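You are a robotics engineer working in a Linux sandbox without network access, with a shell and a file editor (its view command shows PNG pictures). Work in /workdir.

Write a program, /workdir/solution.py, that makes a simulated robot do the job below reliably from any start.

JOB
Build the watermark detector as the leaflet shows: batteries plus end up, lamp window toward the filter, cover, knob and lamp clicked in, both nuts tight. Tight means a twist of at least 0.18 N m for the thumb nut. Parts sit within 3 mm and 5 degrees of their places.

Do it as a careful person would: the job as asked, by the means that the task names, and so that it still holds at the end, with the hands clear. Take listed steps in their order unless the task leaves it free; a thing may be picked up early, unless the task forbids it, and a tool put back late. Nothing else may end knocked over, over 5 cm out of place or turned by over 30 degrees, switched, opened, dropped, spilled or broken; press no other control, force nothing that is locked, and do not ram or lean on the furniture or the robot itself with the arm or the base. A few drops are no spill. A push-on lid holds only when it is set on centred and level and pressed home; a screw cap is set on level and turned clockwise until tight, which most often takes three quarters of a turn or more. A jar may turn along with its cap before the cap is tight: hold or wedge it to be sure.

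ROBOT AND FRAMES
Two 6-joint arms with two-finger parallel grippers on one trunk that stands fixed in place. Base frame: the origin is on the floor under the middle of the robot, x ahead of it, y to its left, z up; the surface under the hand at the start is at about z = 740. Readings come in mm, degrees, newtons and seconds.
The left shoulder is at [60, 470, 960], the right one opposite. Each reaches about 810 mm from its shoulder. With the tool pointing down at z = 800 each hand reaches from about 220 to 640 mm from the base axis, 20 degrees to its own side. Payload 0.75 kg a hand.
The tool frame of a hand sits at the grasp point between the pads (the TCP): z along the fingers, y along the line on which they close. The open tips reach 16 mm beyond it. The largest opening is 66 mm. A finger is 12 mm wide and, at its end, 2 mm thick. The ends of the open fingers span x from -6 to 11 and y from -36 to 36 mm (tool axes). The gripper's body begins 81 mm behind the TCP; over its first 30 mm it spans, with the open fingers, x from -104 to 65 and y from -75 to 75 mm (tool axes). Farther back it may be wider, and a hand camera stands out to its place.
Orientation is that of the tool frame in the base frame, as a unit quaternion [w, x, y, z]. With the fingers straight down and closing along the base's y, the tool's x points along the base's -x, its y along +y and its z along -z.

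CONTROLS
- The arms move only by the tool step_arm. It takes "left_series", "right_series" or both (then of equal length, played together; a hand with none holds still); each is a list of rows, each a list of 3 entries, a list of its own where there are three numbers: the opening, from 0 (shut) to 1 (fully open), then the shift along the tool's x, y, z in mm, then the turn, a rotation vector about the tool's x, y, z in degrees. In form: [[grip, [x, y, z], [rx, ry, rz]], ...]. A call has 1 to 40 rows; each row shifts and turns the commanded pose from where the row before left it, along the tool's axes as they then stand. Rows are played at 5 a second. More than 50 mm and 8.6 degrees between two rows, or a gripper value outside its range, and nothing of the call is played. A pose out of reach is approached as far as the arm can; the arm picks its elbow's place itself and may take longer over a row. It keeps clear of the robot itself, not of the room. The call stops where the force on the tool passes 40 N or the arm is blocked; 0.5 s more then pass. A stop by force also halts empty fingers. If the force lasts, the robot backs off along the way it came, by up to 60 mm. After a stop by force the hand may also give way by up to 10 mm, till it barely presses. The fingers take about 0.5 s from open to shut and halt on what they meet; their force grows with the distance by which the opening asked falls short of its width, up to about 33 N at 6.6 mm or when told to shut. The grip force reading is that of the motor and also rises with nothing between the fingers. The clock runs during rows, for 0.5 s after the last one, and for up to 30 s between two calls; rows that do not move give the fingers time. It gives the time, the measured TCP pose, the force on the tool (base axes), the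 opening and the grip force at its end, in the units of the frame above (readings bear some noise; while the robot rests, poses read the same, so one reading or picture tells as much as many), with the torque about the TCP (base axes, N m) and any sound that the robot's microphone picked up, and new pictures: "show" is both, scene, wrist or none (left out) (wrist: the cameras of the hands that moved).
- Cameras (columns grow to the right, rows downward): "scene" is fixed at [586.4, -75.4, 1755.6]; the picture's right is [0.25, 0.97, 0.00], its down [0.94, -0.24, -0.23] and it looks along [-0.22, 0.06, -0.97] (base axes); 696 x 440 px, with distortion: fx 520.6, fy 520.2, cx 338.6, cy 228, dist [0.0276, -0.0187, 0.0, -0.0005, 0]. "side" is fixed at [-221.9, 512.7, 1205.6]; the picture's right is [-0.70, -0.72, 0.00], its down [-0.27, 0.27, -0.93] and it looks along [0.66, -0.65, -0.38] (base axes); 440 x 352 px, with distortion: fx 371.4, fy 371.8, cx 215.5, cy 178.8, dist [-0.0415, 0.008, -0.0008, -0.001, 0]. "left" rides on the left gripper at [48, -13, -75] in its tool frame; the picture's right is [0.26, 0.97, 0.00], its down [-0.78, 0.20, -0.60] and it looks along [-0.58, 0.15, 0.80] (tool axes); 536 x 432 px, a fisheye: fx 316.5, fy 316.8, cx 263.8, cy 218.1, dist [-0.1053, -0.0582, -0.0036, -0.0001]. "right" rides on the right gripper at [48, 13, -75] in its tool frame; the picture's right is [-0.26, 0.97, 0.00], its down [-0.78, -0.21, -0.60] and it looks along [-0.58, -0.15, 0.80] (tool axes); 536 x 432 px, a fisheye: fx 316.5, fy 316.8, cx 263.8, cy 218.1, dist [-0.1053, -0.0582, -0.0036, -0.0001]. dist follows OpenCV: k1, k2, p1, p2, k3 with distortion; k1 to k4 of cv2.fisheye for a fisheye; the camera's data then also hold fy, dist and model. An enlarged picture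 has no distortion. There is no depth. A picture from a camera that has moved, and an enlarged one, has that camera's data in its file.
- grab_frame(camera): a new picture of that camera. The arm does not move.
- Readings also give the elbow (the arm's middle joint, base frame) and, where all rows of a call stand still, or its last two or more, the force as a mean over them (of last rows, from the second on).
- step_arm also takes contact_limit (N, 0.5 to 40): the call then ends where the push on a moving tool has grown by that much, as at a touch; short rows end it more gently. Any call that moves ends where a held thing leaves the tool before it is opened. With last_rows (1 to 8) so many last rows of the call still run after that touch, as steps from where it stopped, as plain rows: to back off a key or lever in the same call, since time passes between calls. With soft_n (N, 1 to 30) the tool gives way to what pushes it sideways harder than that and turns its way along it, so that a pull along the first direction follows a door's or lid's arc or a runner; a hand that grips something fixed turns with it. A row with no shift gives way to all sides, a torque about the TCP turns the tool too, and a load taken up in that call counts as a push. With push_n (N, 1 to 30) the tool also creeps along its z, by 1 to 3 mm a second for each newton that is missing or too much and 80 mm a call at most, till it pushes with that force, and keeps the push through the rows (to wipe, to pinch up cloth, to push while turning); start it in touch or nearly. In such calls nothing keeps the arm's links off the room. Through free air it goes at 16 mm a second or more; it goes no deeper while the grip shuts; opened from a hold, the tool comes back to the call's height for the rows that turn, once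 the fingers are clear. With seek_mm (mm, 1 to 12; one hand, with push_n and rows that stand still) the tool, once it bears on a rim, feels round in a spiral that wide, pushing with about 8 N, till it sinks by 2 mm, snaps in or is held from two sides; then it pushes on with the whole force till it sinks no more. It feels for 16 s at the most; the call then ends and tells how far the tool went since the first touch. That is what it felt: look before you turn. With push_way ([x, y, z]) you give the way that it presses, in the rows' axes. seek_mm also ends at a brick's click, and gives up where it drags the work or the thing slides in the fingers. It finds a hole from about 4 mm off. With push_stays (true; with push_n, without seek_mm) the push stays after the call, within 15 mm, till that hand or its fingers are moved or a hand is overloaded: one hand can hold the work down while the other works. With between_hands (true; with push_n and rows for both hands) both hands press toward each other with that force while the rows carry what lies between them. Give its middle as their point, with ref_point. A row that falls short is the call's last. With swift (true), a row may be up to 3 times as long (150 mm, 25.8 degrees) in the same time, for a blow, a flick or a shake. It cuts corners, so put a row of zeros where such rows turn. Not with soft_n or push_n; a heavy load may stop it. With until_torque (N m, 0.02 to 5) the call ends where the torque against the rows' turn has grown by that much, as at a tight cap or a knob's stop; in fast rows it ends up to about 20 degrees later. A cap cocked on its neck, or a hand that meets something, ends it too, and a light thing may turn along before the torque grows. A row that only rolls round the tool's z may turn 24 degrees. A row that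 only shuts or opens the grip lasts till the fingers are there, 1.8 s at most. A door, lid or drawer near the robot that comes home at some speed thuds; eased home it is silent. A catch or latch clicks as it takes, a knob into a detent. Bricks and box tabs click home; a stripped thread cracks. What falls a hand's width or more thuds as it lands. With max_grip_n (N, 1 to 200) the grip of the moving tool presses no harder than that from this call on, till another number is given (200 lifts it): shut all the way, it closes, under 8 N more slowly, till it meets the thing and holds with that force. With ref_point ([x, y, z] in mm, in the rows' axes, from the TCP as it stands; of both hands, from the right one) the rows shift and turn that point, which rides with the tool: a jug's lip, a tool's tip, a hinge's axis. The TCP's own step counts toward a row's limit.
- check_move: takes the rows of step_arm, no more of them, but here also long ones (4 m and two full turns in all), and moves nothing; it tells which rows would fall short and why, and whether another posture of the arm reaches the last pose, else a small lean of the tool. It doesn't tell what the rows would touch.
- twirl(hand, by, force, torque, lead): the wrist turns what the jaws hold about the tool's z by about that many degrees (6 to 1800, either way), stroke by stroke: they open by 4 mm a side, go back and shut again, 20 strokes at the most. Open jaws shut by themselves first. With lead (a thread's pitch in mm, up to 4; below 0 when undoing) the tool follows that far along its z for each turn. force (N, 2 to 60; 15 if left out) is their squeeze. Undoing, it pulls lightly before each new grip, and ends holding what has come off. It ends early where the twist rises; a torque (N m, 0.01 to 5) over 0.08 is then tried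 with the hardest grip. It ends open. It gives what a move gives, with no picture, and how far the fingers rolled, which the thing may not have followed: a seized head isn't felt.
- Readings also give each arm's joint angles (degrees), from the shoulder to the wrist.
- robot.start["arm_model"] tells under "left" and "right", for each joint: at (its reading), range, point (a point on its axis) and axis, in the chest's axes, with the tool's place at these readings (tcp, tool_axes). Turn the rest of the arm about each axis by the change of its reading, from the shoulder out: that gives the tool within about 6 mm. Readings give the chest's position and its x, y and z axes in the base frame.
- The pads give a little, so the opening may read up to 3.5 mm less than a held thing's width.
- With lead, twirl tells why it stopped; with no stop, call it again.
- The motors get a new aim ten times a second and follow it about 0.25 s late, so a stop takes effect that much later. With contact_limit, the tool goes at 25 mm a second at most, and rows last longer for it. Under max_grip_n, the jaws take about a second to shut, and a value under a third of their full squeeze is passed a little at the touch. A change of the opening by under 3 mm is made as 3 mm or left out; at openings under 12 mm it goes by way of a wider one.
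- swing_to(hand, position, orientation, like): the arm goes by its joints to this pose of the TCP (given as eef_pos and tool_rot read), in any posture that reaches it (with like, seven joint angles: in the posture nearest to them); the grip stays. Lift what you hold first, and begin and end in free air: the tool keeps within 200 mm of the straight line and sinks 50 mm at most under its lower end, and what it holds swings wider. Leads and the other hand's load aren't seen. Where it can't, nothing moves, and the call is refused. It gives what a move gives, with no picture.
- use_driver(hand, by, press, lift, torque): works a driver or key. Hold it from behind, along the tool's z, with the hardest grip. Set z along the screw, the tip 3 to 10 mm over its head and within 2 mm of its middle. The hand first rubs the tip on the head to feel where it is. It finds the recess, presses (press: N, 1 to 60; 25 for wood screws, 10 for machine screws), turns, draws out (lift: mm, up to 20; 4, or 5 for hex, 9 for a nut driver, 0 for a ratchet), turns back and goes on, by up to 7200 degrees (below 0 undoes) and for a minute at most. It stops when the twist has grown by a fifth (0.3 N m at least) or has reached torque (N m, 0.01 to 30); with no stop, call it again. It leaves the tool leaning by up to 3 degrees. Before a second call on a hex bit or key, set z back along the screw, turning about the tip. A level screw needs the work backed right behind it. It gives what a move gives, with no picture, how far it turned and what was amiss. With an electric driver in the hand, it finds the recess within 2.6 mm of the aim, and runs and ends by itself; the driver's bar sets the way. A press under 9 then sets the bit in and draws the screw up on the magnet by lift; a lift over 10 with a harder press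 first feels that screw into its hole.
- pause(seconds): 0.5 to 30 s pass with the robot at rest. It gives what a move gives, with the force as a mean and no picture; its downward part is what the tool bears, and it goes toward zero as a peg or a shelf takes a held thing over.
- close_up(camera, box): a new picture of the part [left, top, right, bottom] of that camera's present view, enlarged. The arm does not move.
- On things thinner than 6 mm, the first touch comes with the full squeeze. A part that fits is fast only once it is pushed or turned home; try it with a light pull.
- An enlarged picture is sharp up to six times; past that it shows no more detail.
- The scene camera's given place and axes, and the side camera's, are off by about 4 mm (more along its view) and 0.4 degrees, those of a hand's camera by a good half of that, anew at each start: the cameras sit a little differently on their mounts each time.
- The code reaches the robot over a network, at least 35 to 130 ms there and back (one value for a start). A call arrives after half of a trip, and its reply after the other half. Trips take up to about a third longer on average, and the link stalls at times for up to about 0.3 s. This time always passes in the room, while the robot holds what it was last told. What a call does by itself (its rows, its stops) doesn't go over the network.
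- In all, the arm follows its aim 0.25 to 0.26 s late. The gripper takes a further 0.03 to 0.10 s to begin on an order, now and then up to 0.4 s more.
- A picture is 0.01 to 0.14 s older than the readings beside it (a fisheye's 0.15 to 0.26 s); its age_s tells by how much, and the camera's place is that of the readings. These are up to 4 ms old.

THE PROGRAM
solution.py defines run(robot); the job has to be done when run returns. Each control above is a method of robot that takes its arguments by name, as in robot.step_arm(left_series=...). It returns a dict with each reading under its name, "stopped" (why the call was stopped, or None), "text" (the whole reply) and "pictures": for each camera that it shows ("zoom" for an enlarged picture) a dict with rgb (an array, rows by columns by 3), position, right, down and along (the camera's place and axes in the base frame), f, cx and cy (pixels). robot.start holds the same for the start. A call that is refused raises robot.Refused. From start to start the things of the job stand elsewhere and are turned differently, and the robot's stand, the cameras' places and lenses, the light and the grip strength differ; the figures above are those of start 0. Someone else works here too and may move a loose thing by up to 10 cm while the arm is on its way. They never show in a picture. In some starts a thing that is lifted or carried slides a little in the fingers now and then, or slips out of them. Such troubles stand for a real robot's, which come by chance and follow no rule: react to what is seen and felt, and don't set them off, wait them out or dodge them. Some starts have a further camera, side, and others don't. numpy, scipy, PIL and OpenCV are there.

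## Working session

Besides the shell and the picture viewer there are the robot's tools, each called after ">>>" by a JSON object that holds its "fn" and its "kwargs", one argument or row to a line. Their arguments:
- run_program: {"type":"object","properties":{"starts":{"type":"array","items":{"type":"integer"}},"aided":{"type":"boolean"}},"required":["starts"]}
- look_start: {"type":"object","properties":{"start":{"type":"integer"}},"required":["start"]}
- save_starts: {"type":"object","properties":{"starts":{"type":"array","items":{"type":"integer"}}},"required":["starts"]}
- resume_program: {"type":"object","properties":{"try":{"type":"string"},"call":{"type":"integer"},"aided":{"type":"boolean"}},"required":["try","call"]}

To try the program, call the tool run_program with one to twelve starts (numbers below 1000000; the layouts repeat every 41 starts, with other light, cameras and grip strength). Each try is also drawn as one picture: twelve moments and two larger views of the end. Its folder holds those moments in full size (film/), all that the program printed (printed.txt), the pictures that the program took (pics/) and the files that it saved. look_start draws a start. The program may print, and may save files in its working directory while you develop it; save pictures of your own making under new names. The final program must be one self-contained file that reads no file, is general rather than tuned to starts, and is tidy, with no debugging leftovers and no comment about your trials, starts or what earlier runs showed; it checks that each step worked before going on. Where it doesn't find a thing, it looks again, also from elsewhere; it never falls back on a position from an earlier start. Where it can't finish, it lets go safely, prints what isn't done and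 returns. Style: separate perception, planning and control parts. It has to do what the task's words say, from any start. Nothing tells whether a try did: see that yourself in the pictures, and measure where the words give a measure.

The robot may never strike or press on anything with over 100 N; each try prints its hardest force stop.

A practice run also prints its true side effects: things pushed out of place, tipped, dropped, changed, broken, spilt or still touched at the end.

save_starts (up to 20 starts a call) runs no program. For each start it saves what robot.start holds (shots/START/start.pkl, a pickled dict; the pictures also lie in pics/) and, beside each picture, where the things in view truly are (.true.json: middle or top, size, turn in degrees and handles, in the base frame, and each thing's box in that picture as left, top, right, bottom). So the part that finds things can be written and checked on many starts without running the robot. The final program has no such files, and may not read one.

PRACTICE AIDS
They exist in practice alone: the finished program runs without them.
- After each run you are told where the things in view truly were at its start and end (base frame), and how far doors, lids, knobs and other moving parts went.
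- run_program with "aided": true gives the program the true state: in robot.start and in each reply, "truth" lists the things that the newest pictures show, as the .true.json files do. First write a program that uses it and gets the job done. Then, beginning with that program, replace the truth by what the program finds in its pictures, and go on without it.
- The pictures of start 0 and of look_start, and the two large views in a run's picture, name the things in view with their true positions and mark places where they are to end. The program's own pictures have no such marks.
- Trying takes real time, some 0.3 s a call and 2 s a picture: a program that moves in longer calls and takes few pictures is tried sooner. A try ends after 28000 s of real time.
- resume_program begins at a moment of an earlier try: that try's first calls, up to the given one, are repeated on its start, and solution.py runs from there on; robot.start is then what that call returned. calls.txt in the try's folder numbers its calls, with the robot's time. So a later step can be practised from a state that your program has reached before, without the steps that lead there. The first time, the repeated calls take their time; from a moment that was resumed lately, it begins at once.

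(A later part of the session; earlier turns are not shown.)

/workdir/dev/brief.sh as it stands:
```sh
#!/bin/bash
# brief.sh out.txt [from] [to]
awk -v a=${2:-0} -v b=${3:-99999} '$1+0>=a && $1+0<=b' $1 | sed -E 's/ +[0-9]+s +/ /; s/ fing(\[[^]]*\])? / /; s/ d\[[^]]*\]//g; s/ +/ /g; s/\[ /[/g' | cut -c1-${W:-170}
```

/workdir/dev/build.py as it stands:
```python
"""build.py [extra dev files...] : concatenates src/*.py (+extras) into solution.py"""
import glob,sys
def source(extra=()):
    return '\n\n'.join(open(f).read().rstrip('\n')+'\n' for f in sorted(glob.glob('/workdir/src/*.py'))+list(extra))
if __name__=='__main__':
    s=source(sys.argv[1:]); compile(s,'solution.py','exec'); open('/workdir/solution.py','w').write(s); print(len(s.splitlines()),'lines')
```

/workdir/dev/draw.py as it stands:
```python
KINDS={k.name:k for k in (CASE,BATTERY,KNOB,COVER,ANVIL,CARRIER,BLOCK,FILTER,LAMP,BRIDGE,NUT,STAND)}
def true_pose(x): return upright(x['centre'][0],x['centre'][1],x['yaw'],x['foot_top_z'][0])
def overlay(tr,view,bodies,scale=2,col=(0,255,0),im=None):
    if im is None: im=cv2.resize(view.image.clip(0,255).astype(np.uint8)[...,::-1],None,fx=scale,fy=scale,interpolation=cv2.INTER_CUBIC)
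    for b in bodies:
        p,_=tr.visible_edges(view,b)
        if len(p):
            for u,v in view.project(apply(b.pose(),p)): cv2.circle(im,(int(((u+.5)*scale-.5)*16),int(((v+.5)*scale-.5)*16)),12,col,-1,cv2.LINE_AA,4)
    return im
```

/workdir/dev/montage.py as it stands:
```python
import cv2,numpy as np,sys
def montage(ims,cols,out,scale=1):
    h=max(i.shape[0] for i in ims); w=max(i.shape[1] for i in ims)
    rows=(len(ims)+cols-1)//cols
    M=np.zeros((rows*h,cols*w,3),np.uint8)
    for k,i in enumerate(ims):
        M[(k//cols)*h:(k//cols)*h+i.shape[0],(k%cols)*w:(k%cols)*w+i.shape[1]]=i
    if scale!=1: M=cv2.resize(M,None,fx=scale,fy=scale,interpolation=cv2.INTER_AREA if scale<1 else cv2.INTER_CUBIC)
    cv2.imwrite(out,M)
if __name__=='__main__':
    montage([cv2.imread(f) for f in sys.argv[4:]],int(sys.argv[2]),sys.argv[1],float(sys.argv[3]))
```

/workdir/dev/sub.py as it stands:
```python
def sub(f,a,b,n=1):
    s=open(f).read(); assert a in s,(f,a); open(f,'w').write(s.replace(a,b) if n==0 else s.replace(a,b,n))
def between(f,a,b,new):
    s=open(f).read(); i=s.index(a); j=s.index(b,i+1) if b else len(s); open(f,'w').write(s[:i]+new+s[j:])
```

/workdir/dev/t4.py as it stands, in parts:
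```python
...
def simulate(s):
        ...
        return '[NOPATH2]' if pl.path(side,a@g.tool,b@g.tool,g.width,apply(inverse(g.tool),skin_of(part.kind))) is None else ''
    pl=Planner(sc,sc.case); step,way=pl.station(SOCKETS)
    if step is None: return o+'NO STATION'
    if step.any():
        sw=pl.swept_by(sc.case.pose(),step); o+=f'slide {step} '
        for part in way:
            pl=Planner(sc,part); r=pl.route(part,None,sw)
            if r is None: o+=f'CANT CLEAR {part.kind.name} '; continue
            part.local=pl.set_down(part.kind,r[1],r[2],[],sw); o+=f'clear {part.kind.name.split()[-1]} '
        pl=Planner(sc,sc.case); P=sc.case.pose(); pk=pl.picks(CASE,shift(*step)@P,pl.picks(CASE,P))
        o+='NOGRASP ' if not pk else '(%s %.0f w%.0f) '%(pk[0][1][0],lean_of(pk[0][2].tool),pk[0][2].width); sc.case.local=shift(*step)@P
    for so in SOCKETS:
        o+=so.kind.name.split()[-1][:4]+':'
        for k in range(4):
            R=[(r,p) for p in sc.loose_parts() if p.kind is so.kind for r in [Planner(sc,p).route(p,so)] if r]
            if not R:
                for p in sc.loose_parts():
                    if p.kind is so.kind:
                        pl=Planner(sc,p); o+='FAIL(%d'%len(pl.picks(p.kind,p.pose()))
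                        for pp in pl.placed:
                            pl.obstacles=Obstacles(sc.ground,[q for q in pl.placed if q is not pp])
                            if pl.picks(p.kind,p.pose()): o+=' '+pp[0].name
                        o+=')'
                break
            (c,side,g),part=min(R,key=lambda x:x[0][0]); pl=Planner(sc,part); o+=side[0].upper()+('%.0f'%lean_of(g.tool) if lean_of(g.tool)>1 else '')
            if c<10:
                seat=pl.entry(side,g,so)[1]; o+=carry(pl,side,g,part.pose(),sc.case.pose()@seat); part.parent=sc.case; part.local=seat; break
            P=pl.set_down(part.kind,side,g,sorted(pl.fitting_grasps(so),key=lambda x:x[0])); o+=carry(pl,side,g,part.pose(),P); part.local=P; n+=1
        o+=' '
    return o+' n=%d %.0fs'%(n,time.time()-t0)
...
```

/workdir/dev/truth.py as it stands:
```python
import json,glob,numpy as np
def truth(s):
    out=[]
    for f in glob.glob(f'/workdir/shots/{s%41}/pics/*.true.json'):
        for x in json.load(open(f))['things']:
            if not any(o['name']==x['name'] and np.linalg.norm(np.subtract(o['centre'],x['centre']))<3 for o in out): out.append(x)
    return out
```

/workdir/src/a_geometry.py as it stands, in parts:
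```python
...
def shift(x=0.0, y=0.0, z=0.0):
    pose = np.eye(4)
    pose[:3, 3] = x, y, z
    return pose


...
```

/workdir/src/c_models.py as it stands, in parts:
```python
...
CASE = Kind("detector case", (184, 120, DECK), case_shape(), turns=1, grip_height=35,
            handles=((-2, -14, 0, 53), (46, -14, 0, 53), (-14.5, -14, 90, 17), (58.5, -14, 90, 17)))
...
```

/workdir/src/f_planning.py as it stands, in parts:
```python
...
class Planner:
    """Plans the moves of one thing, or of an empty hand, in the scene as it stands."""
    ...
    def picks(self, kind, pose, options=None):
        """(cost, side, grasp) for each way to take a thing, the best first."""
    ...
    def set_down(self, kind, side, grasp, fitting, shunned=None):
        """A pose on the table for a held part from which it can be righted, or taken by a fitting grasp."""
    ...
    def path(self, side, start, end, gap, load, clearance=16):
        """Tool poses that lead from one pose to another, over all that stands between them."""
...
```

```bash
cd /workdir && cat dev/t2.py dev/lib.py | head -50; python3 - <<'E'
import sys; sys.path.insert(0,'dev')
from sub import *
f='dev/t4.py'
sub(f,"pl.set_down(part.kind,r[1],r[2],[],sw)","pl.set_down(part.kind,r.side,r.grasp,[],sw)")
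sub(f,"pk=pl.picks(CASE,shift(*step)@P,pl.picks(CASE,P))","pk=pl.picks(CASE,shift(*step)@P,Planner(sc).picks(CASE,P))")
sub(f,"(c,side,g),part=min(R,key=lambda x:x[0][0]);","r,part=min(R,key=lambda x:x[0].cost); c,side,g=r.cost,r.side,r.grasp;")
sub(f,"if c<10:","if r.direct:")
E
cd dev && time python3 t4.py
```

```text
from lib import *
def campose(p):
    P=np.eye(4); P[:3,:3]=Rotation.from_matrix(np.array([p['right'],p['down'],p['along']]).T).as_matrix(); P[:3,3]=p['position']; return P
def survey(log,verbose=True):
    tr=Tracker(); p=log[1][1]['pictures']['scene']; cam=tr.add(Frame(None,campose(p)),[8,8,0,0,0,.4]); v=View(p,cam)
    Z=[View(e[1]['pictures']['zoom'],cam) for e in log if e[0]=='zoom']
    def enlarge(pt,r):
        d=[np.abs((z.project(pt)[0]-[348,220])/[348,220]).max() for z in Z]
        return Z[np.argmin(d)] if min(d)<.85 else v
    t=time.time(); f=Finder(tr,v,enlarge); L=f.top.leaflet_pose(); t1=time.time()
    if L is not None: tr.add(Thing(LEAFLET,None,L),on_table(4,1))
    case=f.adopt(cm:=f.case()); t2=time.time()
    miss=f.parts([k.kind for k in SOCKETS],case.pose()[:2,3]); t3=time.time()
    T=log[1][1]['truth']
    if verbose:
        print('times %.1f %.1f %.1f'%(t1-t,t2-t1,t3-t2),'missing',[k.name for k in miss],len(f.all),'case %.2f'%cm.score,'leaflet',None if L is None else (apply(L,[0,96,0])[:2],yaw_of(L)),[(x['centre'],x['yaw']) for x in T if 'leaflet' in x['name']])
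        o=''
        for th in tr.things[1:]:
            x=min([x for x in T if x['name']==th.kind.name],key=lambda x:np.hypot(*(x['centre'][:2]-th.pose()[:2,3])))
            e=th.pose()[:2,3]-x['centre'][:2]
            if th is case: e0=e
            ey=0 if th.kind.is_round else wrap(yaw_of(th.pose())-x['yaw'],360/th.kind.turns)
            if np.hypot(*(e-e0))>5 or abs(ey)>2 or abs(th.pose()[2,3]-x['foot_top_z'][0])>1: o+='BAD %s %s %.0f z%.0f; '%(th.kind.name,e-e0,ey,th.pose()[2,3])
        o+=' | '.join(' '.join('%s %.2f'%(m.kind.name.split()[-1][:4],m.score) for m in h[:2]) for h in f.all)
        print(o)
    return tr,f,Z
if __name__=='__main__':
  for s in (43,45,50,51,56,67,76,78):
    log=pickle.load(open(f'/workdir/runs/011_start{s}/log.pkl','rb')); print(s); tr,f,Z=survey(log)
import glob,sys,pickle,time,os
sys.path.insert(0,'/workdir/dev')
for _f in sorted(glob.glob('/workdir/src/*.py')): exec(compile(open(_f).read(),_f,'exec'))
from montage import montage
from truth import truth
np.set_printoptions(suppress=True,linewidth=200,precision=2)
exec(open('/workdir/dev/draw.py').read())
0: slide [-70.   0.] clear carrier clear nut (r 0 w17) batt:L batt:L knob:L cove:L plat:R carr:R bloc:R filt:LR lamp:R20 brid:R nut:R nut:LR  n=2 5s
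1: slide [-20.  30.] (l 0 w17) batt:L batt:R30L knob:L cove:L10 plat:L20 carr:RL bloc:RL filt:L10 lamp:L10 brid:RL nut:L nut:L  n=4 4s
2: slide [-120.    0.] clear battery (r 0 w17) batt:R batt:R knob:LR cove:R plat:R carr:R bloc:R filt:LR lamp:L41R brid:R nut:L30R nut:R35R  n=5 5s
3: slide [-80. 110.] clear nut clear lamp (l 10 w17) batt:L batt:L10 knob:L cove:L plat:RL carr:R10L bloc:R20L filt:L lamp:L brid:RL nut:L nut:RL  n=5 4s
4: slide [-10. -80.] (r 0 w17) batt:R batt:L20R knob:L20 cove:R35R plat:R carr:R20 bloc:R filt:LR lamp:R brid:R nut:LR nut:LR  n=5 4s
5: slide [-140. -140.] clear battery clear battery clear nut clear nut (l 0 w17) batt:R batt:L knob:L cove:L plat:R carr:R20R bloc:R10 filt:LR lamp:L22R brid:R nut:R nut:R  n=3 4s
6: slide [-120.   50.] clear carrier clear battery (r 10 w17) batt:L10 batt:L knob:L cove:L10 plat:R carr:R bloc:L filt:L lamp:L brid:R nut:L nut:R  n=0 3s
7: slide [-110.  -80.] clear block clear lamp (r 0 w53) batt:LR batt:LR knob:R10 cove:LR10 plat:R carr:R bloc:R filt:L10R lamp:R brid:R nut:R nut:LR  n=5 5s
8: slide [-20. -30.] (r 0 w17) batt:R10 batt:LR knob:L10 cove:LR plat:R10 carr:R bloc:R filt:L10R lamp:LR brid:R nut:R nut:LR  n=5 3s
9: slide [-80. -60.] clear block (r 0 w17) batt:R batt:R knob:LR cove:R plat:R carr:R bloc:R filt:L35R lamp:L20R brid:R10 nut:R nut:LR  n=4 4s
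10: slide [ -70. -150.] clear plate (r 20 w53) batt:R batt:R20 knob:R cove:LR plat:R carr:R bloc:R filt:L30 lamp:R10 brid:R nut:R nut:LR  n=2 3s
11: slide [-20.  20.] (l 0 w17) batt:L batt:L10 knob:L cove:R13L plat:R carr:R bloc:L filt:L lamp:L brid:R10 nut:L nut:R  n=1 3s
12: slide [ -50. -160.] clear plate clear block (r 20 w17) batt:R batt:L10R knob:L10R cove:LR plat:R carr:R bloc:R filt:R30 lamp:R brid:R nut:LR nut:R10R  n=5 5s
13: slide [-40.  10.] clear plate (r 0 w17) batt:L batt:L knob:R cove:L plat:R carr:R bloc:R20 filt:LR lamp:R20 brid:R nut:R nut:R  n=1 3s
14: batt:R10 batt:L20R knob:LR cove:L16R plat:LR carr:R bloc:R10R filt:LR10 lamp:R brid:R10 nut:R nut:LR  n=7 4s
15: slide [-150.  -40.] clear plate clear lamp clear knob (l 20 w17) batt:L batt:L knob:L cove:L plat:R carr:R bloc:R10 filt:L35R lamp:L20 brid:R nut:R nut:L30R  n=2 4s
16: slide [-120.  -40.] clear plate clear battery (r 20 w17) batt:R batt:L20 knob:LR cove:LR10 plat:R carr:R bloc:R filt:L lamp:L brid:R nut:R nut:L  n=2 3s
17: slide [-30. -20.] (r 0 w17) batt:L20 batt:LR knob:LR cove:LR plat:LR carr:R bloc:R filt:L10R lamp:LR brid:R nut:LR nut:LR  n=8 4s
18: slide [-60. -30.] clear carrier (l 0 w17) batt:L batt:L knob:L cove:L plat:R carr:R bloc:R filt:L20R lamp:LL10 brid:R nut:L nut:LR  n=3 3s
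19: slide [-30.  20.] (l 0 w17) batt:L batt:RL knob:L cove:L plat:L20L carr:L bloc:R20 filt:L lamp:L brid:R20 nut:L nut:R20L  n=3 4s
20: slide [-10.  20.] (l 0 w17) batt:L batt:L20 knob:L cove:L plat:L10 carr:RL bloc:RL filt:L10 lamp:L brid:RL nut:RL nut:L10L  n=5 4s
21: slide [-110.   20.] clear bridge (r 0 w17) batt:L10 batt:R30R10 knob:LR cove:LR plat:R carr:R bloc:R filt:L lamp:R brid:R nut:LR nut:L  n=4 4s
22: slide [-120.  -10.] clear block (l 0 w17) batt:L batt:L30L knob:L cove:L plat:R carr:R bloc:R filt:L10 lamp:L brid:R nut:L nut:R  n=1 3s
23: slide [-20.  30.] (l 0 w17) batt:L batt:L knob:L cove:L plat:R20 carr:FAIL(0 acrylic block) bloc:R20[NOPATH2] filt:L10 lamp:L brid:R10L10 nut:RL nut:R45L  n=3 11s
24: slide [-160.   10.] clear plate clear lamp (l 10 w17) batt:L batt:L20 knob:R20 cove:L plat:L carr:R bloc:R filt:L10 lamp:L brid:R nut:L nut:L  n=0 2s
25: slide [-10.  40.] clear battery (l 0 w17) batt:L batt:L10 knob:L cove:L9L plat:RL carr:RL bloc:RL filt:L10 lamp:L brid:R20L nut:L nut:L  n=5 3s
26: slide [-140.   80.] clear battery (l 20 w17) batt:L batt:L knob:L cove:L9L plat:RL carr:RL bloc:RL filt:L lamp:L10 brid:R10L10 nut:L nut:RL  n=6 4s
27: slide [-160.   10.] clear battery clear lamp (r 10 w17) batt:L10 batt:L10 knob:R cove:L10 plat:R carr:R bloc:L filt:LL lamp:L brid:R20 nut:R nut:R  n=1 3s
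28: slide [-150.  -40.] clear lamp clear knob (l 0 w17) batt:L batt:L30L knob:R cove:L plat:R carr:R bloc:R filt:L lamp:L brid:R nut:R nut:R  n=1 3s
29: slide [-40. -10.] (r 0 w17) batt:R batt:R20 knob:LR cove:LR plat:R carr:R bloc:R filt:LR10 lamp:R10 brid:R nut:LR nut:LR  n=5 4s
30: slide [-80. -10.] clear block (r 0 w17) batt:L batt:R30R knob:L20 cove:L plat:R carr:R bloc:LR filt:L20 lamp:L34L10 brid:R10 nut:R nut:LR  n=4 4s
31: slide [-10.  40.] clear battery (l 0 w17) batt:L batt:L knob:L cove:L plat:L20 carr:R10L bloc:RL filt:L10 lamp:L brid:RL nut:L nut:RL  n=4 4s
32: slide [ -10. -120.] clear plate clear bridge (r 0 w17) batt:R batt:R knob:L20R cove:LR plat:R carr:R bloc:R30R filt:L20R lamp:LR brid:R nut:R nut:R  n=5 3s
33: slide [-160.  110.] clear nut clear nut clear cover (r 0 w17) batt:L batt:L20 knob:L cove:L plat:R carr:R bloc:R filt:L lamp:L brid:R nut:R nut:R  n=0 3s
34: slide [-90.  10.] clear plate clear block clear nut (r 0 w17) batt:L batt:L10 knob:L cove:L plat:R carr:R bloc:R filt:LR10 lamp:L20 brid:R20 nut:L nut:R  n=1 3s
35: batt:R batt:LR knob:R cove:R plat:R carr:R bloc:R filt:L40R lamp:R10 brid:R nut:R nut:R  n=2 3s
36: slide [-120.   50.] clear battery (l 20 w17) batt:R10 batt:R10 knob:L cove:L plat:RL carr:R20 bloc:R20 filt:L20 lamp:L brid:R20 nut:L nut:L  n=1 4s
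37: slide [-30. -10.] (r 0 w17) batt:R batt:R20 knob:R cove:R plat:R carr:R bloc:R filt:LR lamp:L50R brid:R nut:L10R nut:FAIL(0 battery cover)  n=3 7s
38: slide [-110.  -40.] clear plate (r 10 w17) batt:LR batt:LR knob:LR cove:LR10 plat:R carr:R bloc:L20 filt:LR10 lamp:R brid:R nut:R nut:R  n=5 5s
39: slide [ -10. -120.] clear carrier (r 10 w17) batt:LR batt:L10R knob:L30R cove:LR plat:L40R carr:R bloc:R filt:LR lamp:R10 brid:R nut:R nut:R  n=6 4s
real	1m46.021s
user	3m21.874s
sys	0m2.486s
```

```bash
cd /workdir && python3 dev/build.py dev/trace.py
```

```text
2316 lines
```

>>> {"fn": "run_program", "kwargs": {
  "starts": [0,4,11,2],
  "aided": true
}}

```text
start 0: the program ran to its end; ended at 176 s after 123 calls; force stops 0; side effects: none; picture: runs/016_start0/film.png
truly, at the start (base frame, mm): detector case middle [446.0, -25.0, 792.0], turned -88.0 degrees; anvil plate middle [342.0, -177.0, 746.0], turned -68.0 degrees; stamp carrier middle [292.0, -88.0, 745.0], turned 142.0 degrees; acrylic block middle [326.0, -274.0, 754.0], turned 118.0 degrees; pressure bridge middle [440.0, -302.0, 744.0], turned 84.0 degrees; battery middle [272.0, -14.0, 765.0], turned 118.0 degrees; battery middle [534.0, 129.0, 765.0], turned 0.0 degrees; orange filter middle [580.0, 212.0, 775.0], turned -106.0 degrees; thumb nut middle [327.0, -1.0, 747.0], turned 52.0 degrees; thumb nut middle [396.0, 105.0, 747.0], turned -170.0 degrees; battery cover middle [490.0, 244.0, 760.0], turned 95.0 degrees; plug-in lamp middle [583.0, -102.0, 766.0], turned -98.0 degrees; dimmer knob middle [343.0, 161.0, 748.0], turned 134.0 degrees; filter stand middle [580.0, 212.0, 748.0], turned -106.0 degrees; title plate middle [400.0, 415.0, 754.0], turned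 -90.0 degrees; cover rack middle [445.0, 415.0, 745.0], turned -90.0 degrees
truly, at the end (base frame, mm): detector case middle [371.0, -40.0, 792.0], turned -89.0 degrees; anvil plate middle [342.0, -177.0, 746.0], turned -68.0 degrees; stamp carrier middle [539.0, -332.0, 745.0], turned 15.0 degrees; acrylic block middle [326.0, -274.0, 754.0], turned 118.0 degrees; pressure bridge middle [440.0, -302.0, 744.0], turned 84.0 degrees; battery middle [272.0, -14.0, 765.0], turned 118.0 degrees; battery middle [534.0, 130.0, 765.0], turned 6.0 degrees; orange filter middle [580.0, 212.0, 775.0], turned -106.0 degrees; thumb nut middle [443.0, -187.0, 747.0], turned 24.0 degrees; thumb nut middle [396.0, 105.0, 747.0], turned -170.0 degrees; battery cover middle [490.0, 244.0, 760.0], turned 95.0 degrees; plug-in lamp middle [583.0, -102.0, 766.0], turned -98.0 degrees; dimmer knob middle [343.0, 161.0, 748.0], turned 134.0 degrees; title plate middle [400.0, 415.0, 754.0], turned -90.0 degrees
trouble: stopped in row 7 (left hand): the held thing left the tool; the commanded pose is now the measured one
trouble: the case is not in sight
trouble: the case is not in sight
trouble: the case is not in sight
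trouble: the case is not in sight
trouble: the case is not in sight
trouble: the case is not in sight
giving up: a step failed too often
not done: fitting the battery, fitting the battery, fitting the dimmer knob, fitting the battery cover, fitting the anvil plate, fitting the stamp carrier, fitting the acrylic block, fitting the orange filter, fitting the plug-in lamp, fitting the pressure bridge, fitting the thumb nut, fitting the thumb nut, tightening the nuts

start 4: the program ran to its end; ended at 395 s after 287 calls; force stops 0; side effects: none; picture: runs/016_start4/film.png
truly, at the start (base frame, mm): detector case middle [449.0, -77.0, 792.0], turned -89.0 degrees; anvil plate middle [433.0, -355.0, 746.0], turned -81.0 degrees; stamp carrier middle [521.0, -284.0, 745.0], turned 30.0 degrees; acrylic block middle [293.0, -177.0, 754.0], turned -105.0 degrees; pressure bridge middle [300.0, -297.0, 744.0], turned -55.0 degrees; battery middle [350.0, 7.0, 765.0], turned 103.0 degrees; battery middle [618.0, 143.0, 765.0], turned -122.0 degrees; orange filter middle [464.0, 139.0, 775.0], turned -121.0 degrees; thumb nut middle [266.0, 112.0, 747.0], turned -68.0 degrees; thumb nut middle [448.0, 249.0, 747.0], turned -76.0 degrees; battery cover middle [590.0, -40.0, 760.0], turned 163.0 degrees; plug-in lamp middle [297.0, 57.0, 766.0], turned 83.0 degrees; dimmer knob middle [430.0, 69.0, 748.0], turned 113.0 degrees; filter stand middle [464.0, 139.0, 748.0], turned -121.0 degrees; title plate middle [400.0, 365.0, 754.0], turned -90.0 degrees; cover rack middle [445.0, 365.0, 745.0], turned -90.0 degrees
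truly, at the end (base frame, mm): detector case middle [434.0, -156.0, 792.0], turned -87.0 degrees; anvil plate middle [422.0, -177.0, 778.0], turned -87.0 degrees; stamp carrier middle [521.0, -284.0, 745.0], turned 30.0 degrees; acrylic block middle [293.0, -177.0, 754.0], turned -105.0 degrees; pressure bridge middle [300.0, -297.0, 744.0], turned -55.0 degrees; battery middle [467.0, -88.0, 783.0], turned 93.0 degrees; battery middle [436.0, -90.0, 783.0], turned 179.0 degrees; orange filter middle [464.0, 139.0, 775.0], turned -121.0 degrees; thumb nut middle [266.0, 112.0, 747.0], turned -68.0 degrees; thumb nut middle [448.0, 249.0, 747.0], turned -76.0 degrees; battery cover middle [452.0, -89.0, 792.0], turned -87.0 degrees; plug-in lamp middle [297.0, 57.0, 766.0], turned 83.0 degrees; dimmer knob middle [393.0, -92.0, 780.0], turned 100.0 degrees; title plate middle [400.0, 365.0, 754.0], turned -90.0 degrees
trouble: the anvil plate does not sit in its place
trouble: the case is not in sight
trouble: the case is not in sight
trouble: the case is not in sight
trouble: the case is not in sight
trouble: the case is not in sight
trouble: the case is not in sight
giving up: a step failed too often
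not done: fitting the anvil plate, fitting the stamp carrier, fitting the acrylic block, fitting the orange filter, fitting the plug-in lamp, fitting the pressure bridge, fitting the thumb nut, fitting the thumb nut, tightening the nuts

start 11: the program ran to its end; ended at 397 s after 324 calls; force stops 0; side effects: none; picture: runs/016_start11/film.png
truly, at the start (base frame, mm): detector case middle [406.0, 37.0, 792.0], turned -87.0 degrees; anvil plate middle [289.0, -127.0, 746.0], turned 96.0 degrees; stamp carrier middle [332.0, -199.0, 745.0], turned 175.0 degrees; acrylic block middle [280.0, 148.0, 754.0], turned -101.0 degrees; pressure bridge middle [473.0, -168.0, 744.0], turned -52.0 degrees; battery middle [288.0, 260.0, 765.0], turned 15.0 degrees; battery middle [523.0, 79.0, 765.0], turned 1.0 degrees; orange filter middle [517.0, 285.0, 775.0], turned -118.0 degrees; thumb nut middle [469.0, 181.0, 747.0], turned -56.0 degrees; thumb nut middle [312.0, -290.0, 747.0], turned -149.0 degrees; battery cover middle [534.0, -52.0, 760.0], turned 53.0 degrees; plug-in lamp middle [424.0, 261.0, 766.0], turned -22.0 degrees; dimmer knob middle [549.0, 152.0, 748.0], turned -177.0 degrees; filter stand middle [517.0, 285.0, 748.0], turned -118.0 degrees; detector leaflet middle [711.0, -21.0, 873.0], turned -88.0 degrees; title plate middle [350.0, 465.0, 754.0], turned -90.0 degrees
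truly, at the end (base frame, mm): detector case middle [385.0, 60.0, 792.0], turned -88.0 degrees; anvil plate middle [274.0, -89.0, 746.0], turned 59.0 degrees; stamp carrier middle [332.0, -199.0, 745.0], turned 175.0 degrees; acrylic block middle [280.0, 148.0, 754.0], turned -101.0 degrees; pressure bridge middle [473.0, -168.0, 744.0], turned -52.0 degrees; battery middle [419.0, 127.0, 783.0], turned 16.0 degrees; battery middle [388.0, 126.0, 783.0], turned 10.0 degrees; orange filter middle [517.0, 285.0, 775.0], turned -118.0 degrees; thumb nut middle [469.0, 181.0, 747.0], turned -56.0 degrees; thumb nut middle [312.0, -290.0, 747.0], turned -149.0 degrees; battery cover middle [403.0, 126.0, 792.0], turned -87.0 degrees; plug-in lamp middle [424.0, 261.0, 766.0], turned -22.0 degrees; dimmer knob middle [344.0, 124.0, 780.0], turned -173.0 degrees; title plate middle [350.0, 465.0, 754.0], turned -90.0 degrees
trouble: the anvil plate is not where it was
trouble: the case is not in sight
trouble: the case is not in sight
trouble: the case is not in sight
trouble: the case is not in sight
trouble: the case is not in sight
trouble: the case is not in sight
giving up: a step failed too often
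not done: fitting the anvil plate, fitting the stamp carrier, fitting the acrylic block, fitting the orange filter, fitting the plug-in lamp, fitting the pressure bridge, fitting the thumb nut, fitting the thumb nut, tightening the nuts

start 2: the program ran to its end; ended at 1052 s after 1054 calls; force stops 0; side effects: none; picture: runs/016_start2/film.png
truly, at the start (base frame, mm): detector case middle [511.0, -115.0, 792.0], turned -177.0 degrees; anvil plate middle [452.0, -249.0, 746.0], turned 145.0 degrees; stamp carrier middle [512.0, -329.0, 745.0], turned 81.0 degrees; acrylic block middle [308.0, -231.0, 754.0], turned 87.0 degrees; pressure bridge middle [615.0, -266.0, 744.0], turned -52.0 degrees; battery middle [359.0, -64.0, 765.0], turned -93.0 degrees; battery middle [359.0, 43.0, 765.0], turned 34.0 degrees; orange filter middle [514.0, 102.0, 775.0], turned -117.0 degrees; thumb nut middle [561.0, 19.0, 747.0], turned -98.0 degrees; thumb nut middle [659.0, -115.0, 747.0], turned -170.0 degrees; battery cover middle [427.0, 0.0, 760.0], turned 3.0 degrees; plug-in lamp middle [651.0, 63.0, 766.0], turned 118.0 degrees; dimmer knob middle [429.0, 134.0, 748.0], turned 100.0 degrees; filter stand middle [514.0, 102.0, 748.0], turned -117.0 degrees
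truly, at the end (base frame, mm): detector case middle [394.0, -124.0, 792.0], turned -177.0 degrees; anvil plate middle [373.0, -110.0, 778.0], turned -177.0 degrees; stamp carrier middle [372.0, -110.0, 789.0], turned 3.0 degrees; acrylic block middle [372.0, -110.0, 808.0], turned 3.0 degrees; pressure bridge middle [372.0, -110.0, 826.0], turned 2.0 degrees; battery middle [462.0, -157.0, 783.0], turned -114.0 degrees; battery middle [461.0, -126.0, 783.0], turned 142.0 degrees; orange filter middle [374.0, -145.0, 789.0], turned -177.0 degrees; thumb nut middle [414.0, -109.0, 838.0], turned -32.0 degrees; thumb nut middle [392.0, -418.0, 747.0], turned 136.0 degrees; battery cover middle [461.0, -142.0, 792.0], turned -177.0 degrees; plug-in lamp middle [374.0, -167.0, 784.0], turned -177.0 degrees; dimmer knob middle [459.0, -83.0, 780.0], turned -180.0 degrees
trouble: the thumb nut is not where it was
trouble: the case is not in sight
trouble: the case is not in sight
trouble: the case is not in sight
trouble: the case is not in sight
trouble: the case is not in sight
trouble: the case is not in sight
giving up: a step failed too often
not done: fitting the thumb nut, tightening the nuts
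```

```bash
cd /workdir; for s in 0 4 11 2; do echo == $s; n=$(grep -m1 TROUBLE runs/016_start$s/out.txt | awk '{print $1}'); W=220 dev/brief.sh runs/016_start$s/out.txt $((n-22)) $((n+12)); done
```

```text
== 0
 70 look r case[0.97] seen3
 72 trim [0.08 -1.11 -0.05] -> [0.12 0.26 -0.01] n 2 h 0.7
 73 fingers 0 -> 16.8 F [0.5 0.5 3.8]
 77 fingers 31 -> 30.8 F [1.2 0.5 -0.4]
 79 look r case[0.96] seen4
 79 GATHER
 79 FIT batte
 79 TAKE left batte w26 lean0 direct1
 83 look l case[0.0, 0.0] seen4 batte[0.92]
 84 trim [0.12 -0.06 0.18] -> [0.12 -0.06 0.18] n 0 h 0.2
 86 look l case[0.0, 0.0] seen3 batte[0.96]
 89 trim [0.85 0.1 0.41] -> [0.51 0.01 0.19] n 3 h -1.5
 90 fingers 0 -> 24.6 F [1.3 -1. 4.8]
 91 TEXT step_arm stopped in row 7 (left hand): the held thing left the tool; the commanded pose is now the measured one
 91 TROUBLE stopped in row 7 (left hand): the held thing left the tool; the commanded pose is now the measured one
 91 FREE_HAND left
 93 SURVEY
 100 survey MISSING ['case'] ODD [('detector case', [371.0, -40.0, 792.0], 0)]
 100 TROUBLE the case is not in sight
 100 SURVEY
== 4
 245 look r case[0.93] seen6 plate[0.99] incase[21.1 -14.8 74.9] lean0.5 yaw-0.1 TRUE[20.3 -14.1] z73.0 t1
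 247 look r case[0.9] seen5 plate[0.94] incase[23.7 -14. 61.2] lean1.9 yaw0.6 TRUE[22.3 -13.2] z59.0 t2
 249 trim [1.27 2.84 -0.59] -> [-0.28 -0.2 0.2 ] n 2 h 5.0
 250 dip 10.0 moved [-2.2 -2.98 -9.08] F [-1.1 -1.5 0.4]
 251 look r case[0.95] seen5 plate[1.0] incase[23.2 -15.1 51.5] lean2.6 yaw-0.2 TRUE[22.3 -14.2] z49.0 t2
 251 PUSH_HOME right plate [22. -14. 32.]
 254 dip 4.0 moved [0.2 0.09 -0.39] F [-2.9 -1.1 17.7]
 256 look r case[0.97] seen5 plate[1.0] incase[21.6 -13.2 32.4] lean0.2 yaw0.1 TRUE[20.3 -13.1] z32.0 t0
 258 fingers 51 -> 51.5 F [1. 0.8 -0.2]
 260 look r case[0.94] seen6 plate[0.98] incase[24.4 -12.6 36.8] lean0.6 yaw-0.0 TRUE[20.3 -13.1] z32.0 t0
 260 INSPECT plate 180
 262 look r case[0.94] seen6 plate[0.74] incase[25.2 -13.9 37.2] lean5.7 yaw-0.3 TRUE[20.3 -13.1] z32.0 t0
 262 INSPECT plate 120
 264 look r case[0.97] seen6 plate[0.0, 0.0] incase[25.3 -13.9 37.2] lean5.7 yaw-0.4 TRUE[20.3 -13.1] z32.0 t0
 264 INSPECT plate -120
 266 look r case[0.89] seen6 plate[0.0, 0.76] incase[19.7 -13.1 41.8] lean13.3 yaw-1.0 TRUE[20.3 -13.1] z32.0 t0
 266 TROUBLE the anvil plate does not sit in its place
 266 FREE_HAND right
 268 SURVEY
 272 survey MISSING ['case'] ODD [('detector case', [434.0, -156.0, 792.0], 0)]
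 272 TROUBLE the case is not in sight
 272 SURVEY
 275 survey MISSING ['case'] ODD [('detector case', [434.0, -156.0, 792.0], 0)]
 275 TROUBLE the case is not in sight
 275 SURVEY
 278 survey MISSING ['case'] ODD [('detector case', [434.0, -156.0, 792.0], 0)]
 278 TROUBLE the case is not in sight
 278 SURVEY
== 11
 272 fingers 0 -> 43.7 F [-0.7 -0.4 2.3]
 274 look r case[0.91] seen6 plate[1.0]
 275 ENTER right plate [22. -14. 32.]
 277 look r case[0.97] seen5 plate[1.0] incase[20.9 -12.3 77.8] lean0.6 yaw0.1 TRUE[21.6 -12.8] z76.0 t1
 279 look r case[0.97] seen5 plate[0.97] incase[21.6 -13.9 61.9] lean0.5 yaw-0.1 TRUE[21.5 -13.8] z61.0 t1
 284 trim [0.81 0.96 0.14] -> [-0.29 0.02 0.11] n 5 h 1.0
 285 dip 6.0 moved [-0.32 -0.47 -3.13] F [-1. -2.3 0.2]
 286 look r case[0.97] seen5 plate[1.0] incase[22.1 -13.3 54.7] lean0.3 yaw0.4 TRUE[22.5 -13.8] z53.0 t0
 287 rub plate moved [-1.17 -0.54 -2.4 ] F [-2.8 -5. -0.4]
 288 dip 1.3 moved [0.04 -0.02 0. ] F [-2.2 -5. 0.5]
 289 look r case[0.96] seen5 plate[1.0] incase[23. -14.9 51.4] lean0.5 yaw0.1 TRUE[23.5 -14.8] z51.0 t1
 289 PUSH_HOME right plate [22. -14. 32.]
 292 dip 4.0 moved [0.2 0. -0.2] F [-5.4 -9.9 2.8]
 294 look r case[0.98] seen4 plate[0.0, 0.0] incase[21.4 -13.5 32.5] lean0.2 yaw0.0 TRUE[21.5 -13.8] z32.0 t0
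 294 TROUBLE the anvil plate is not where it was
 294 FREE_HAND right
 297 look r case[0.96] seen5 plate[0.96] incase[22.1 -13.9 62.4] lean0.3 yaw0.0 TRUE[22.5 -13.8] z62.0 t0
 297 SET_DOWN right
 299 look r case[0.91] seen5 plate[0.99]
 302 dip 4.0 moved [0.21 0.42 -0.11] F [-0.2 0.4 6.8]
 304 fingers 59 -> 58.5 F [0.3 1.7 -0.9]
 306 look r case[0.93] seen6 plate[1.0]
 306 SURVEY
== 2
 730 trim [-2.16 -0.04 0. ] -> [-0.42 -0.33 -0.68] n 3 h 0.7
 732 fingers 0 -> 25.0 F [-1. 0.1 -0.5]
 733 roll 300 of 300 False T 0.02 gap 25.0
 734 fingers 40 -> 40.0 F [-0.5 -1.1 -1.2]
 736 look r case[0.87] seen6 nut[0.88] incase[-20.5 -14. 91.9] lean2.2 yaw-59.0 TRUE[-20.8 -13.9] z92.0 t0
 737 trim [-0.77 -0.32 0. ] -> [0.01 0.53 -0.56] n 1 h 2.9
 738 dip 2.9 moved [-0.51 -0.87 -5.67] F [-0.9 -0.2 1.8]
 740 trim [-0.51 -0.97 -0.37] -> [0. -0.48 -0.04] n 1 h 4.3
 741 dip 4.3 moved [-2.96 -2.13 -7.65] F [-2.5 -1.6 0.8]
 742 trim [0.66 0.29 -0.43] -> [0.66 0.29 -0.43] n 0 h 4.4
 743 dip 4.4 moved [-0.62 -1.38 -3.47] F [0.8 0.5 1.8]
 745 fingers 0 -> 25.1 F [-1. 0.2 -3.3]
 746 roll 244 of 246 False T 0.00 gap 25.1
 747 fingers 40 -> 40.1 F [-1.5 -0.4 -1. ]
 748 screw False [91.3] true [(826.0, 0), (839.0, 0)]
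 748 FIT nut
 748 TAKE right nut w27 lean0 direct1
 750 look r case[0.0, 0.0] seen0 nut[0.0, 0.0]
 750 TROUBLE the thumb nut is not where it was
 750 FREE_HAND right
 752 SURVEY
```

```bash
cd /workdir && tail -qn1 runs/016_start*/out.txt; grep -v -E ' (look|trim|dip|fingers|rub|press) ' runs/016_start2/out.txt | cut -c1-150; nproc; uptime
```

```text
 123   149s  END real 337 cpu 46
 324   379s  END real 799 cpu 62
1054   928s  END real 2362 cpu 196
 287   373s  END real 718 cpu 63
   0     0s  FOLD_UP
   2     4s  SURVEY
  96     4s   survey block:0:9 carri:0:12 filte:0:11 batte:0:8 batte:0:9 lamp:0:12 nut:0:12 nut:0:13 bridg:0:13 plate:0:9 knob:0:10 cover:0:10 ODD []
  96     4s  CALIBRATE
  96     4s   CALIBRATE left
 102    38s   CALIBRATE right
 109    54s  MAKE_ROOM
 109    54s   RELOCATE right batte w26 lean0 direct0 None 
 109    54s    TAKE right batte w26 lean0 direct0
 119    67s    SET_DOWN right None 
 128    80s   SLIDE_CASE [-120.    0.]
 145   106s  GATHER
 145   106s   RELOCATE left lamp w24 lean41 direct0 lamp
 145   106s    TAKE left lamp w24 lean41 direct0
 160   132s    SET_DOWN left lamp None
 168   146s   RELOCATE right nut w27 lean35 direct0 nut
 168   146s    TAKE right nut w27 lean35 direct0
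 188   175s    SET_DOWN right nut None
 197   190s   RELOCATE right nut w27 lean35 direct0 nut
 197   190s    TAKE right nut w27 lean35 direct0
 212   207s    SET_DOWN right nut None
 222   222s  FIT batte
 222   222s   TAKE right batte w26 lean0 direct1
 232   236s   ENTER right batte [-66.  36.  18.]
 243   248s   PUSH_HOME right batte [-66.  36.  18.]
 252   257s   INSPECT batte 180
 254   260s  FIT batte
 254   260s   TAKE right batte w26 lean0 direct1
 269   278s   ENTER right batte [-66.   6.  18.]
 281   294s   PUSH_HOME right batte [-66.   6.  18.]
 289   303s  FIT knob
 289   303s   RELOCATE left knob w22 lean0 direct0 knob
 289   303s    TAKE left knob w22 lean0 direct0
 301   320s    SET_DOWN left knob None
 310   332s   TAKE right knob w22 lean0 direct1
 323   352s   ENTER right knob [-66. -38.  32.]
 335   367s   PUSH_HOME right knob [-66. -38.  32.]
 340   374s    TEXT step_arm heard: snap
 346   380s  FIT cover
 346   380s   TAKE right cover w34 lean0 direct1
 358   397s   ENTER right cover [-66.  21.  32.]
 371   417s   PUSH_HOME right cover [-66.  21.  32.]
 375   423s    TEXT step_arm heard: snap
 381   428s  FIT plate
 381   428s   TAKE right plate w44 lean0 direct1
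 393   444s   SET_DOWN right plate
 402   458s   TAKE right plate w44 lean0 direct1
 415   471s   SET_DOWN right plate
 424   481s   TAKE right plate w44 lean0 direct1
 439   496s   ENTER right plate [ 22. -14.  32.]
 448   507s   PUSH_HOME right plate [ 22. -14.  32.]
 457   517s  FIT carri
 457   517s   TAKE right carri w44 lean0 direct1
 470   533s   ENTER right carri [ 22. -14.  44.]
 478   546s   PUSH_HOME right carri [ 22. -14.  44.]
 486   553s  FIT block
 486   553s   TAKE right block w44 lean0 direct1
 498   569s   ENTER right block [ 22. -14.  54.]
 510   586s   PUSH_HOME right block [ 22. -14.  54.]
 517   592s  FIT filte
 517   592s   RELOCATE left filte w44 lean0 direct0 filte
 517   592s    TAKE left filte w44 lean0 direct0
 529   612s    SET_DOWN left filte None
 537   624s   TAKE right filte w44 lean10 direct1
 550   642s   ENTER right filte [22. 20. 18.]
 562   657s   PUSH_HOME right filte [22. 20. 18.]
 570   665s  FIT lamp
 570   665s   FIND_WINDOW lamp
 570   665s    INSPECT lamp 163.83017765627244
 574   674s   TAKE right lamp w40 lean0 direct1
 589   694s   ENTER right lamp [22. 42. 18.]
 606   714s   PUSH_HOME right lamp [22. 42. 18.]
 612   723s    TEXT step_arm heard: snap
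 618   728s  FIT bridg
 618   728s   TAKE right bridg w44 lean0 direct1
 632   746s   ENTER right bridg [ 22. -14.  82.]
 639   756s   PUSH_HOME right bridg [ 22. -14.  82.]
 648   765s  FIT nut
 648   765s   TAKE right nut w27 lean0 direct1
 658   777s   ENTER right nut [-20. -14.  91.]
 676   797s   roll 119 of 120 False T 0.07 gap 25.6
 680   801s  RUN_DOWN nut
 680   801s   SCREW nut 5.669267590029176 0.15
 690   823s    roll 298 of 299 False T 0.03 gap 25.0
 698   836s    roll 300 of 300 False T 0.02 gap 25.0
 704   849s    roll 299 of 300 False T 0.01 gap 25.0
 715   865s    roll 300 of 300 False T 0.01 gap 25.0
 724   879s    roll 299 of 300 False T 0.01 gap 25.0
 733   894s    roll 300 of 300 False T 0.02 gap 25.0
 746   913s    roll 244 of 246 False T 0.00 gap 25.1
 748   916s   screw False [91.3] true [(826.0, 0), (839.0, 0)]
 748   916s  FIT nut
 748   916s   TAKE right nut w27 lean0 direct1
 750   920s    TROUBLE the thumb nut is not where it was
 750   920s  FREE_HAND right
 752   924s  SURVEY
 803   928s   survey MISSING ['case'] ODD [('detector case', [394.0, -124.0, 792.0], 0)]
 803   928s   TROUBLE the case is not in sight
 803   928s  SURVEY
 853   928s   survey MISSING ['case'] ODD [('detector case', [394.0, -124.0, 792.0], 0)]
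 853   928s   TROUBLE the case is not in sight
 853   928s  SURVEY
 903   928s   survey MISSING ['case'] ODD [('detector case', [394.0, -124.0, 792.0], 0)]
 903   928s   TROUBLE the case is not in sight
 903   928s  SURVEY
 953   928s   survey MISSING ['case'] ODD [('detector case', [394.0, -124.0, 792.0], 0)]
 953   928s   TROUBLE the case is not in sight
 953   928s  SURVEY
1004   928s   survey MISSING ['case'] ODD [('detector case', [394.0, -124.0, 792.0], 0)]
1004   928s   TROUBLE the case is not in sight
1004   928s  SURVEY
1054   928s   survey MISSING ['case'] ODD [('detector case', [394.0, -124.0, 792.0], 0)]
1054   928s   TROUBLE the case is not in sight
1054   928s  FINISH
1054   928s  END real 2362 cpu 196
2
 12:15:52 up  2:58,  0 users,  load average: 0.99, 0.49, 0.31
```

```bash
cd /workdir && python3 dev/montage.py view/a.jpg 3 0.8 runs/016_start4/ov/0256.jpg runs/016_start4/ov/0260.jpg runs/016_start4/ov/0262.jpg runs/016_start4/ov/0266.jpg runs/016_start11/ov/0294.jpg runs/016_start2/ov/0750.jpg
```

```text
(no output)
```

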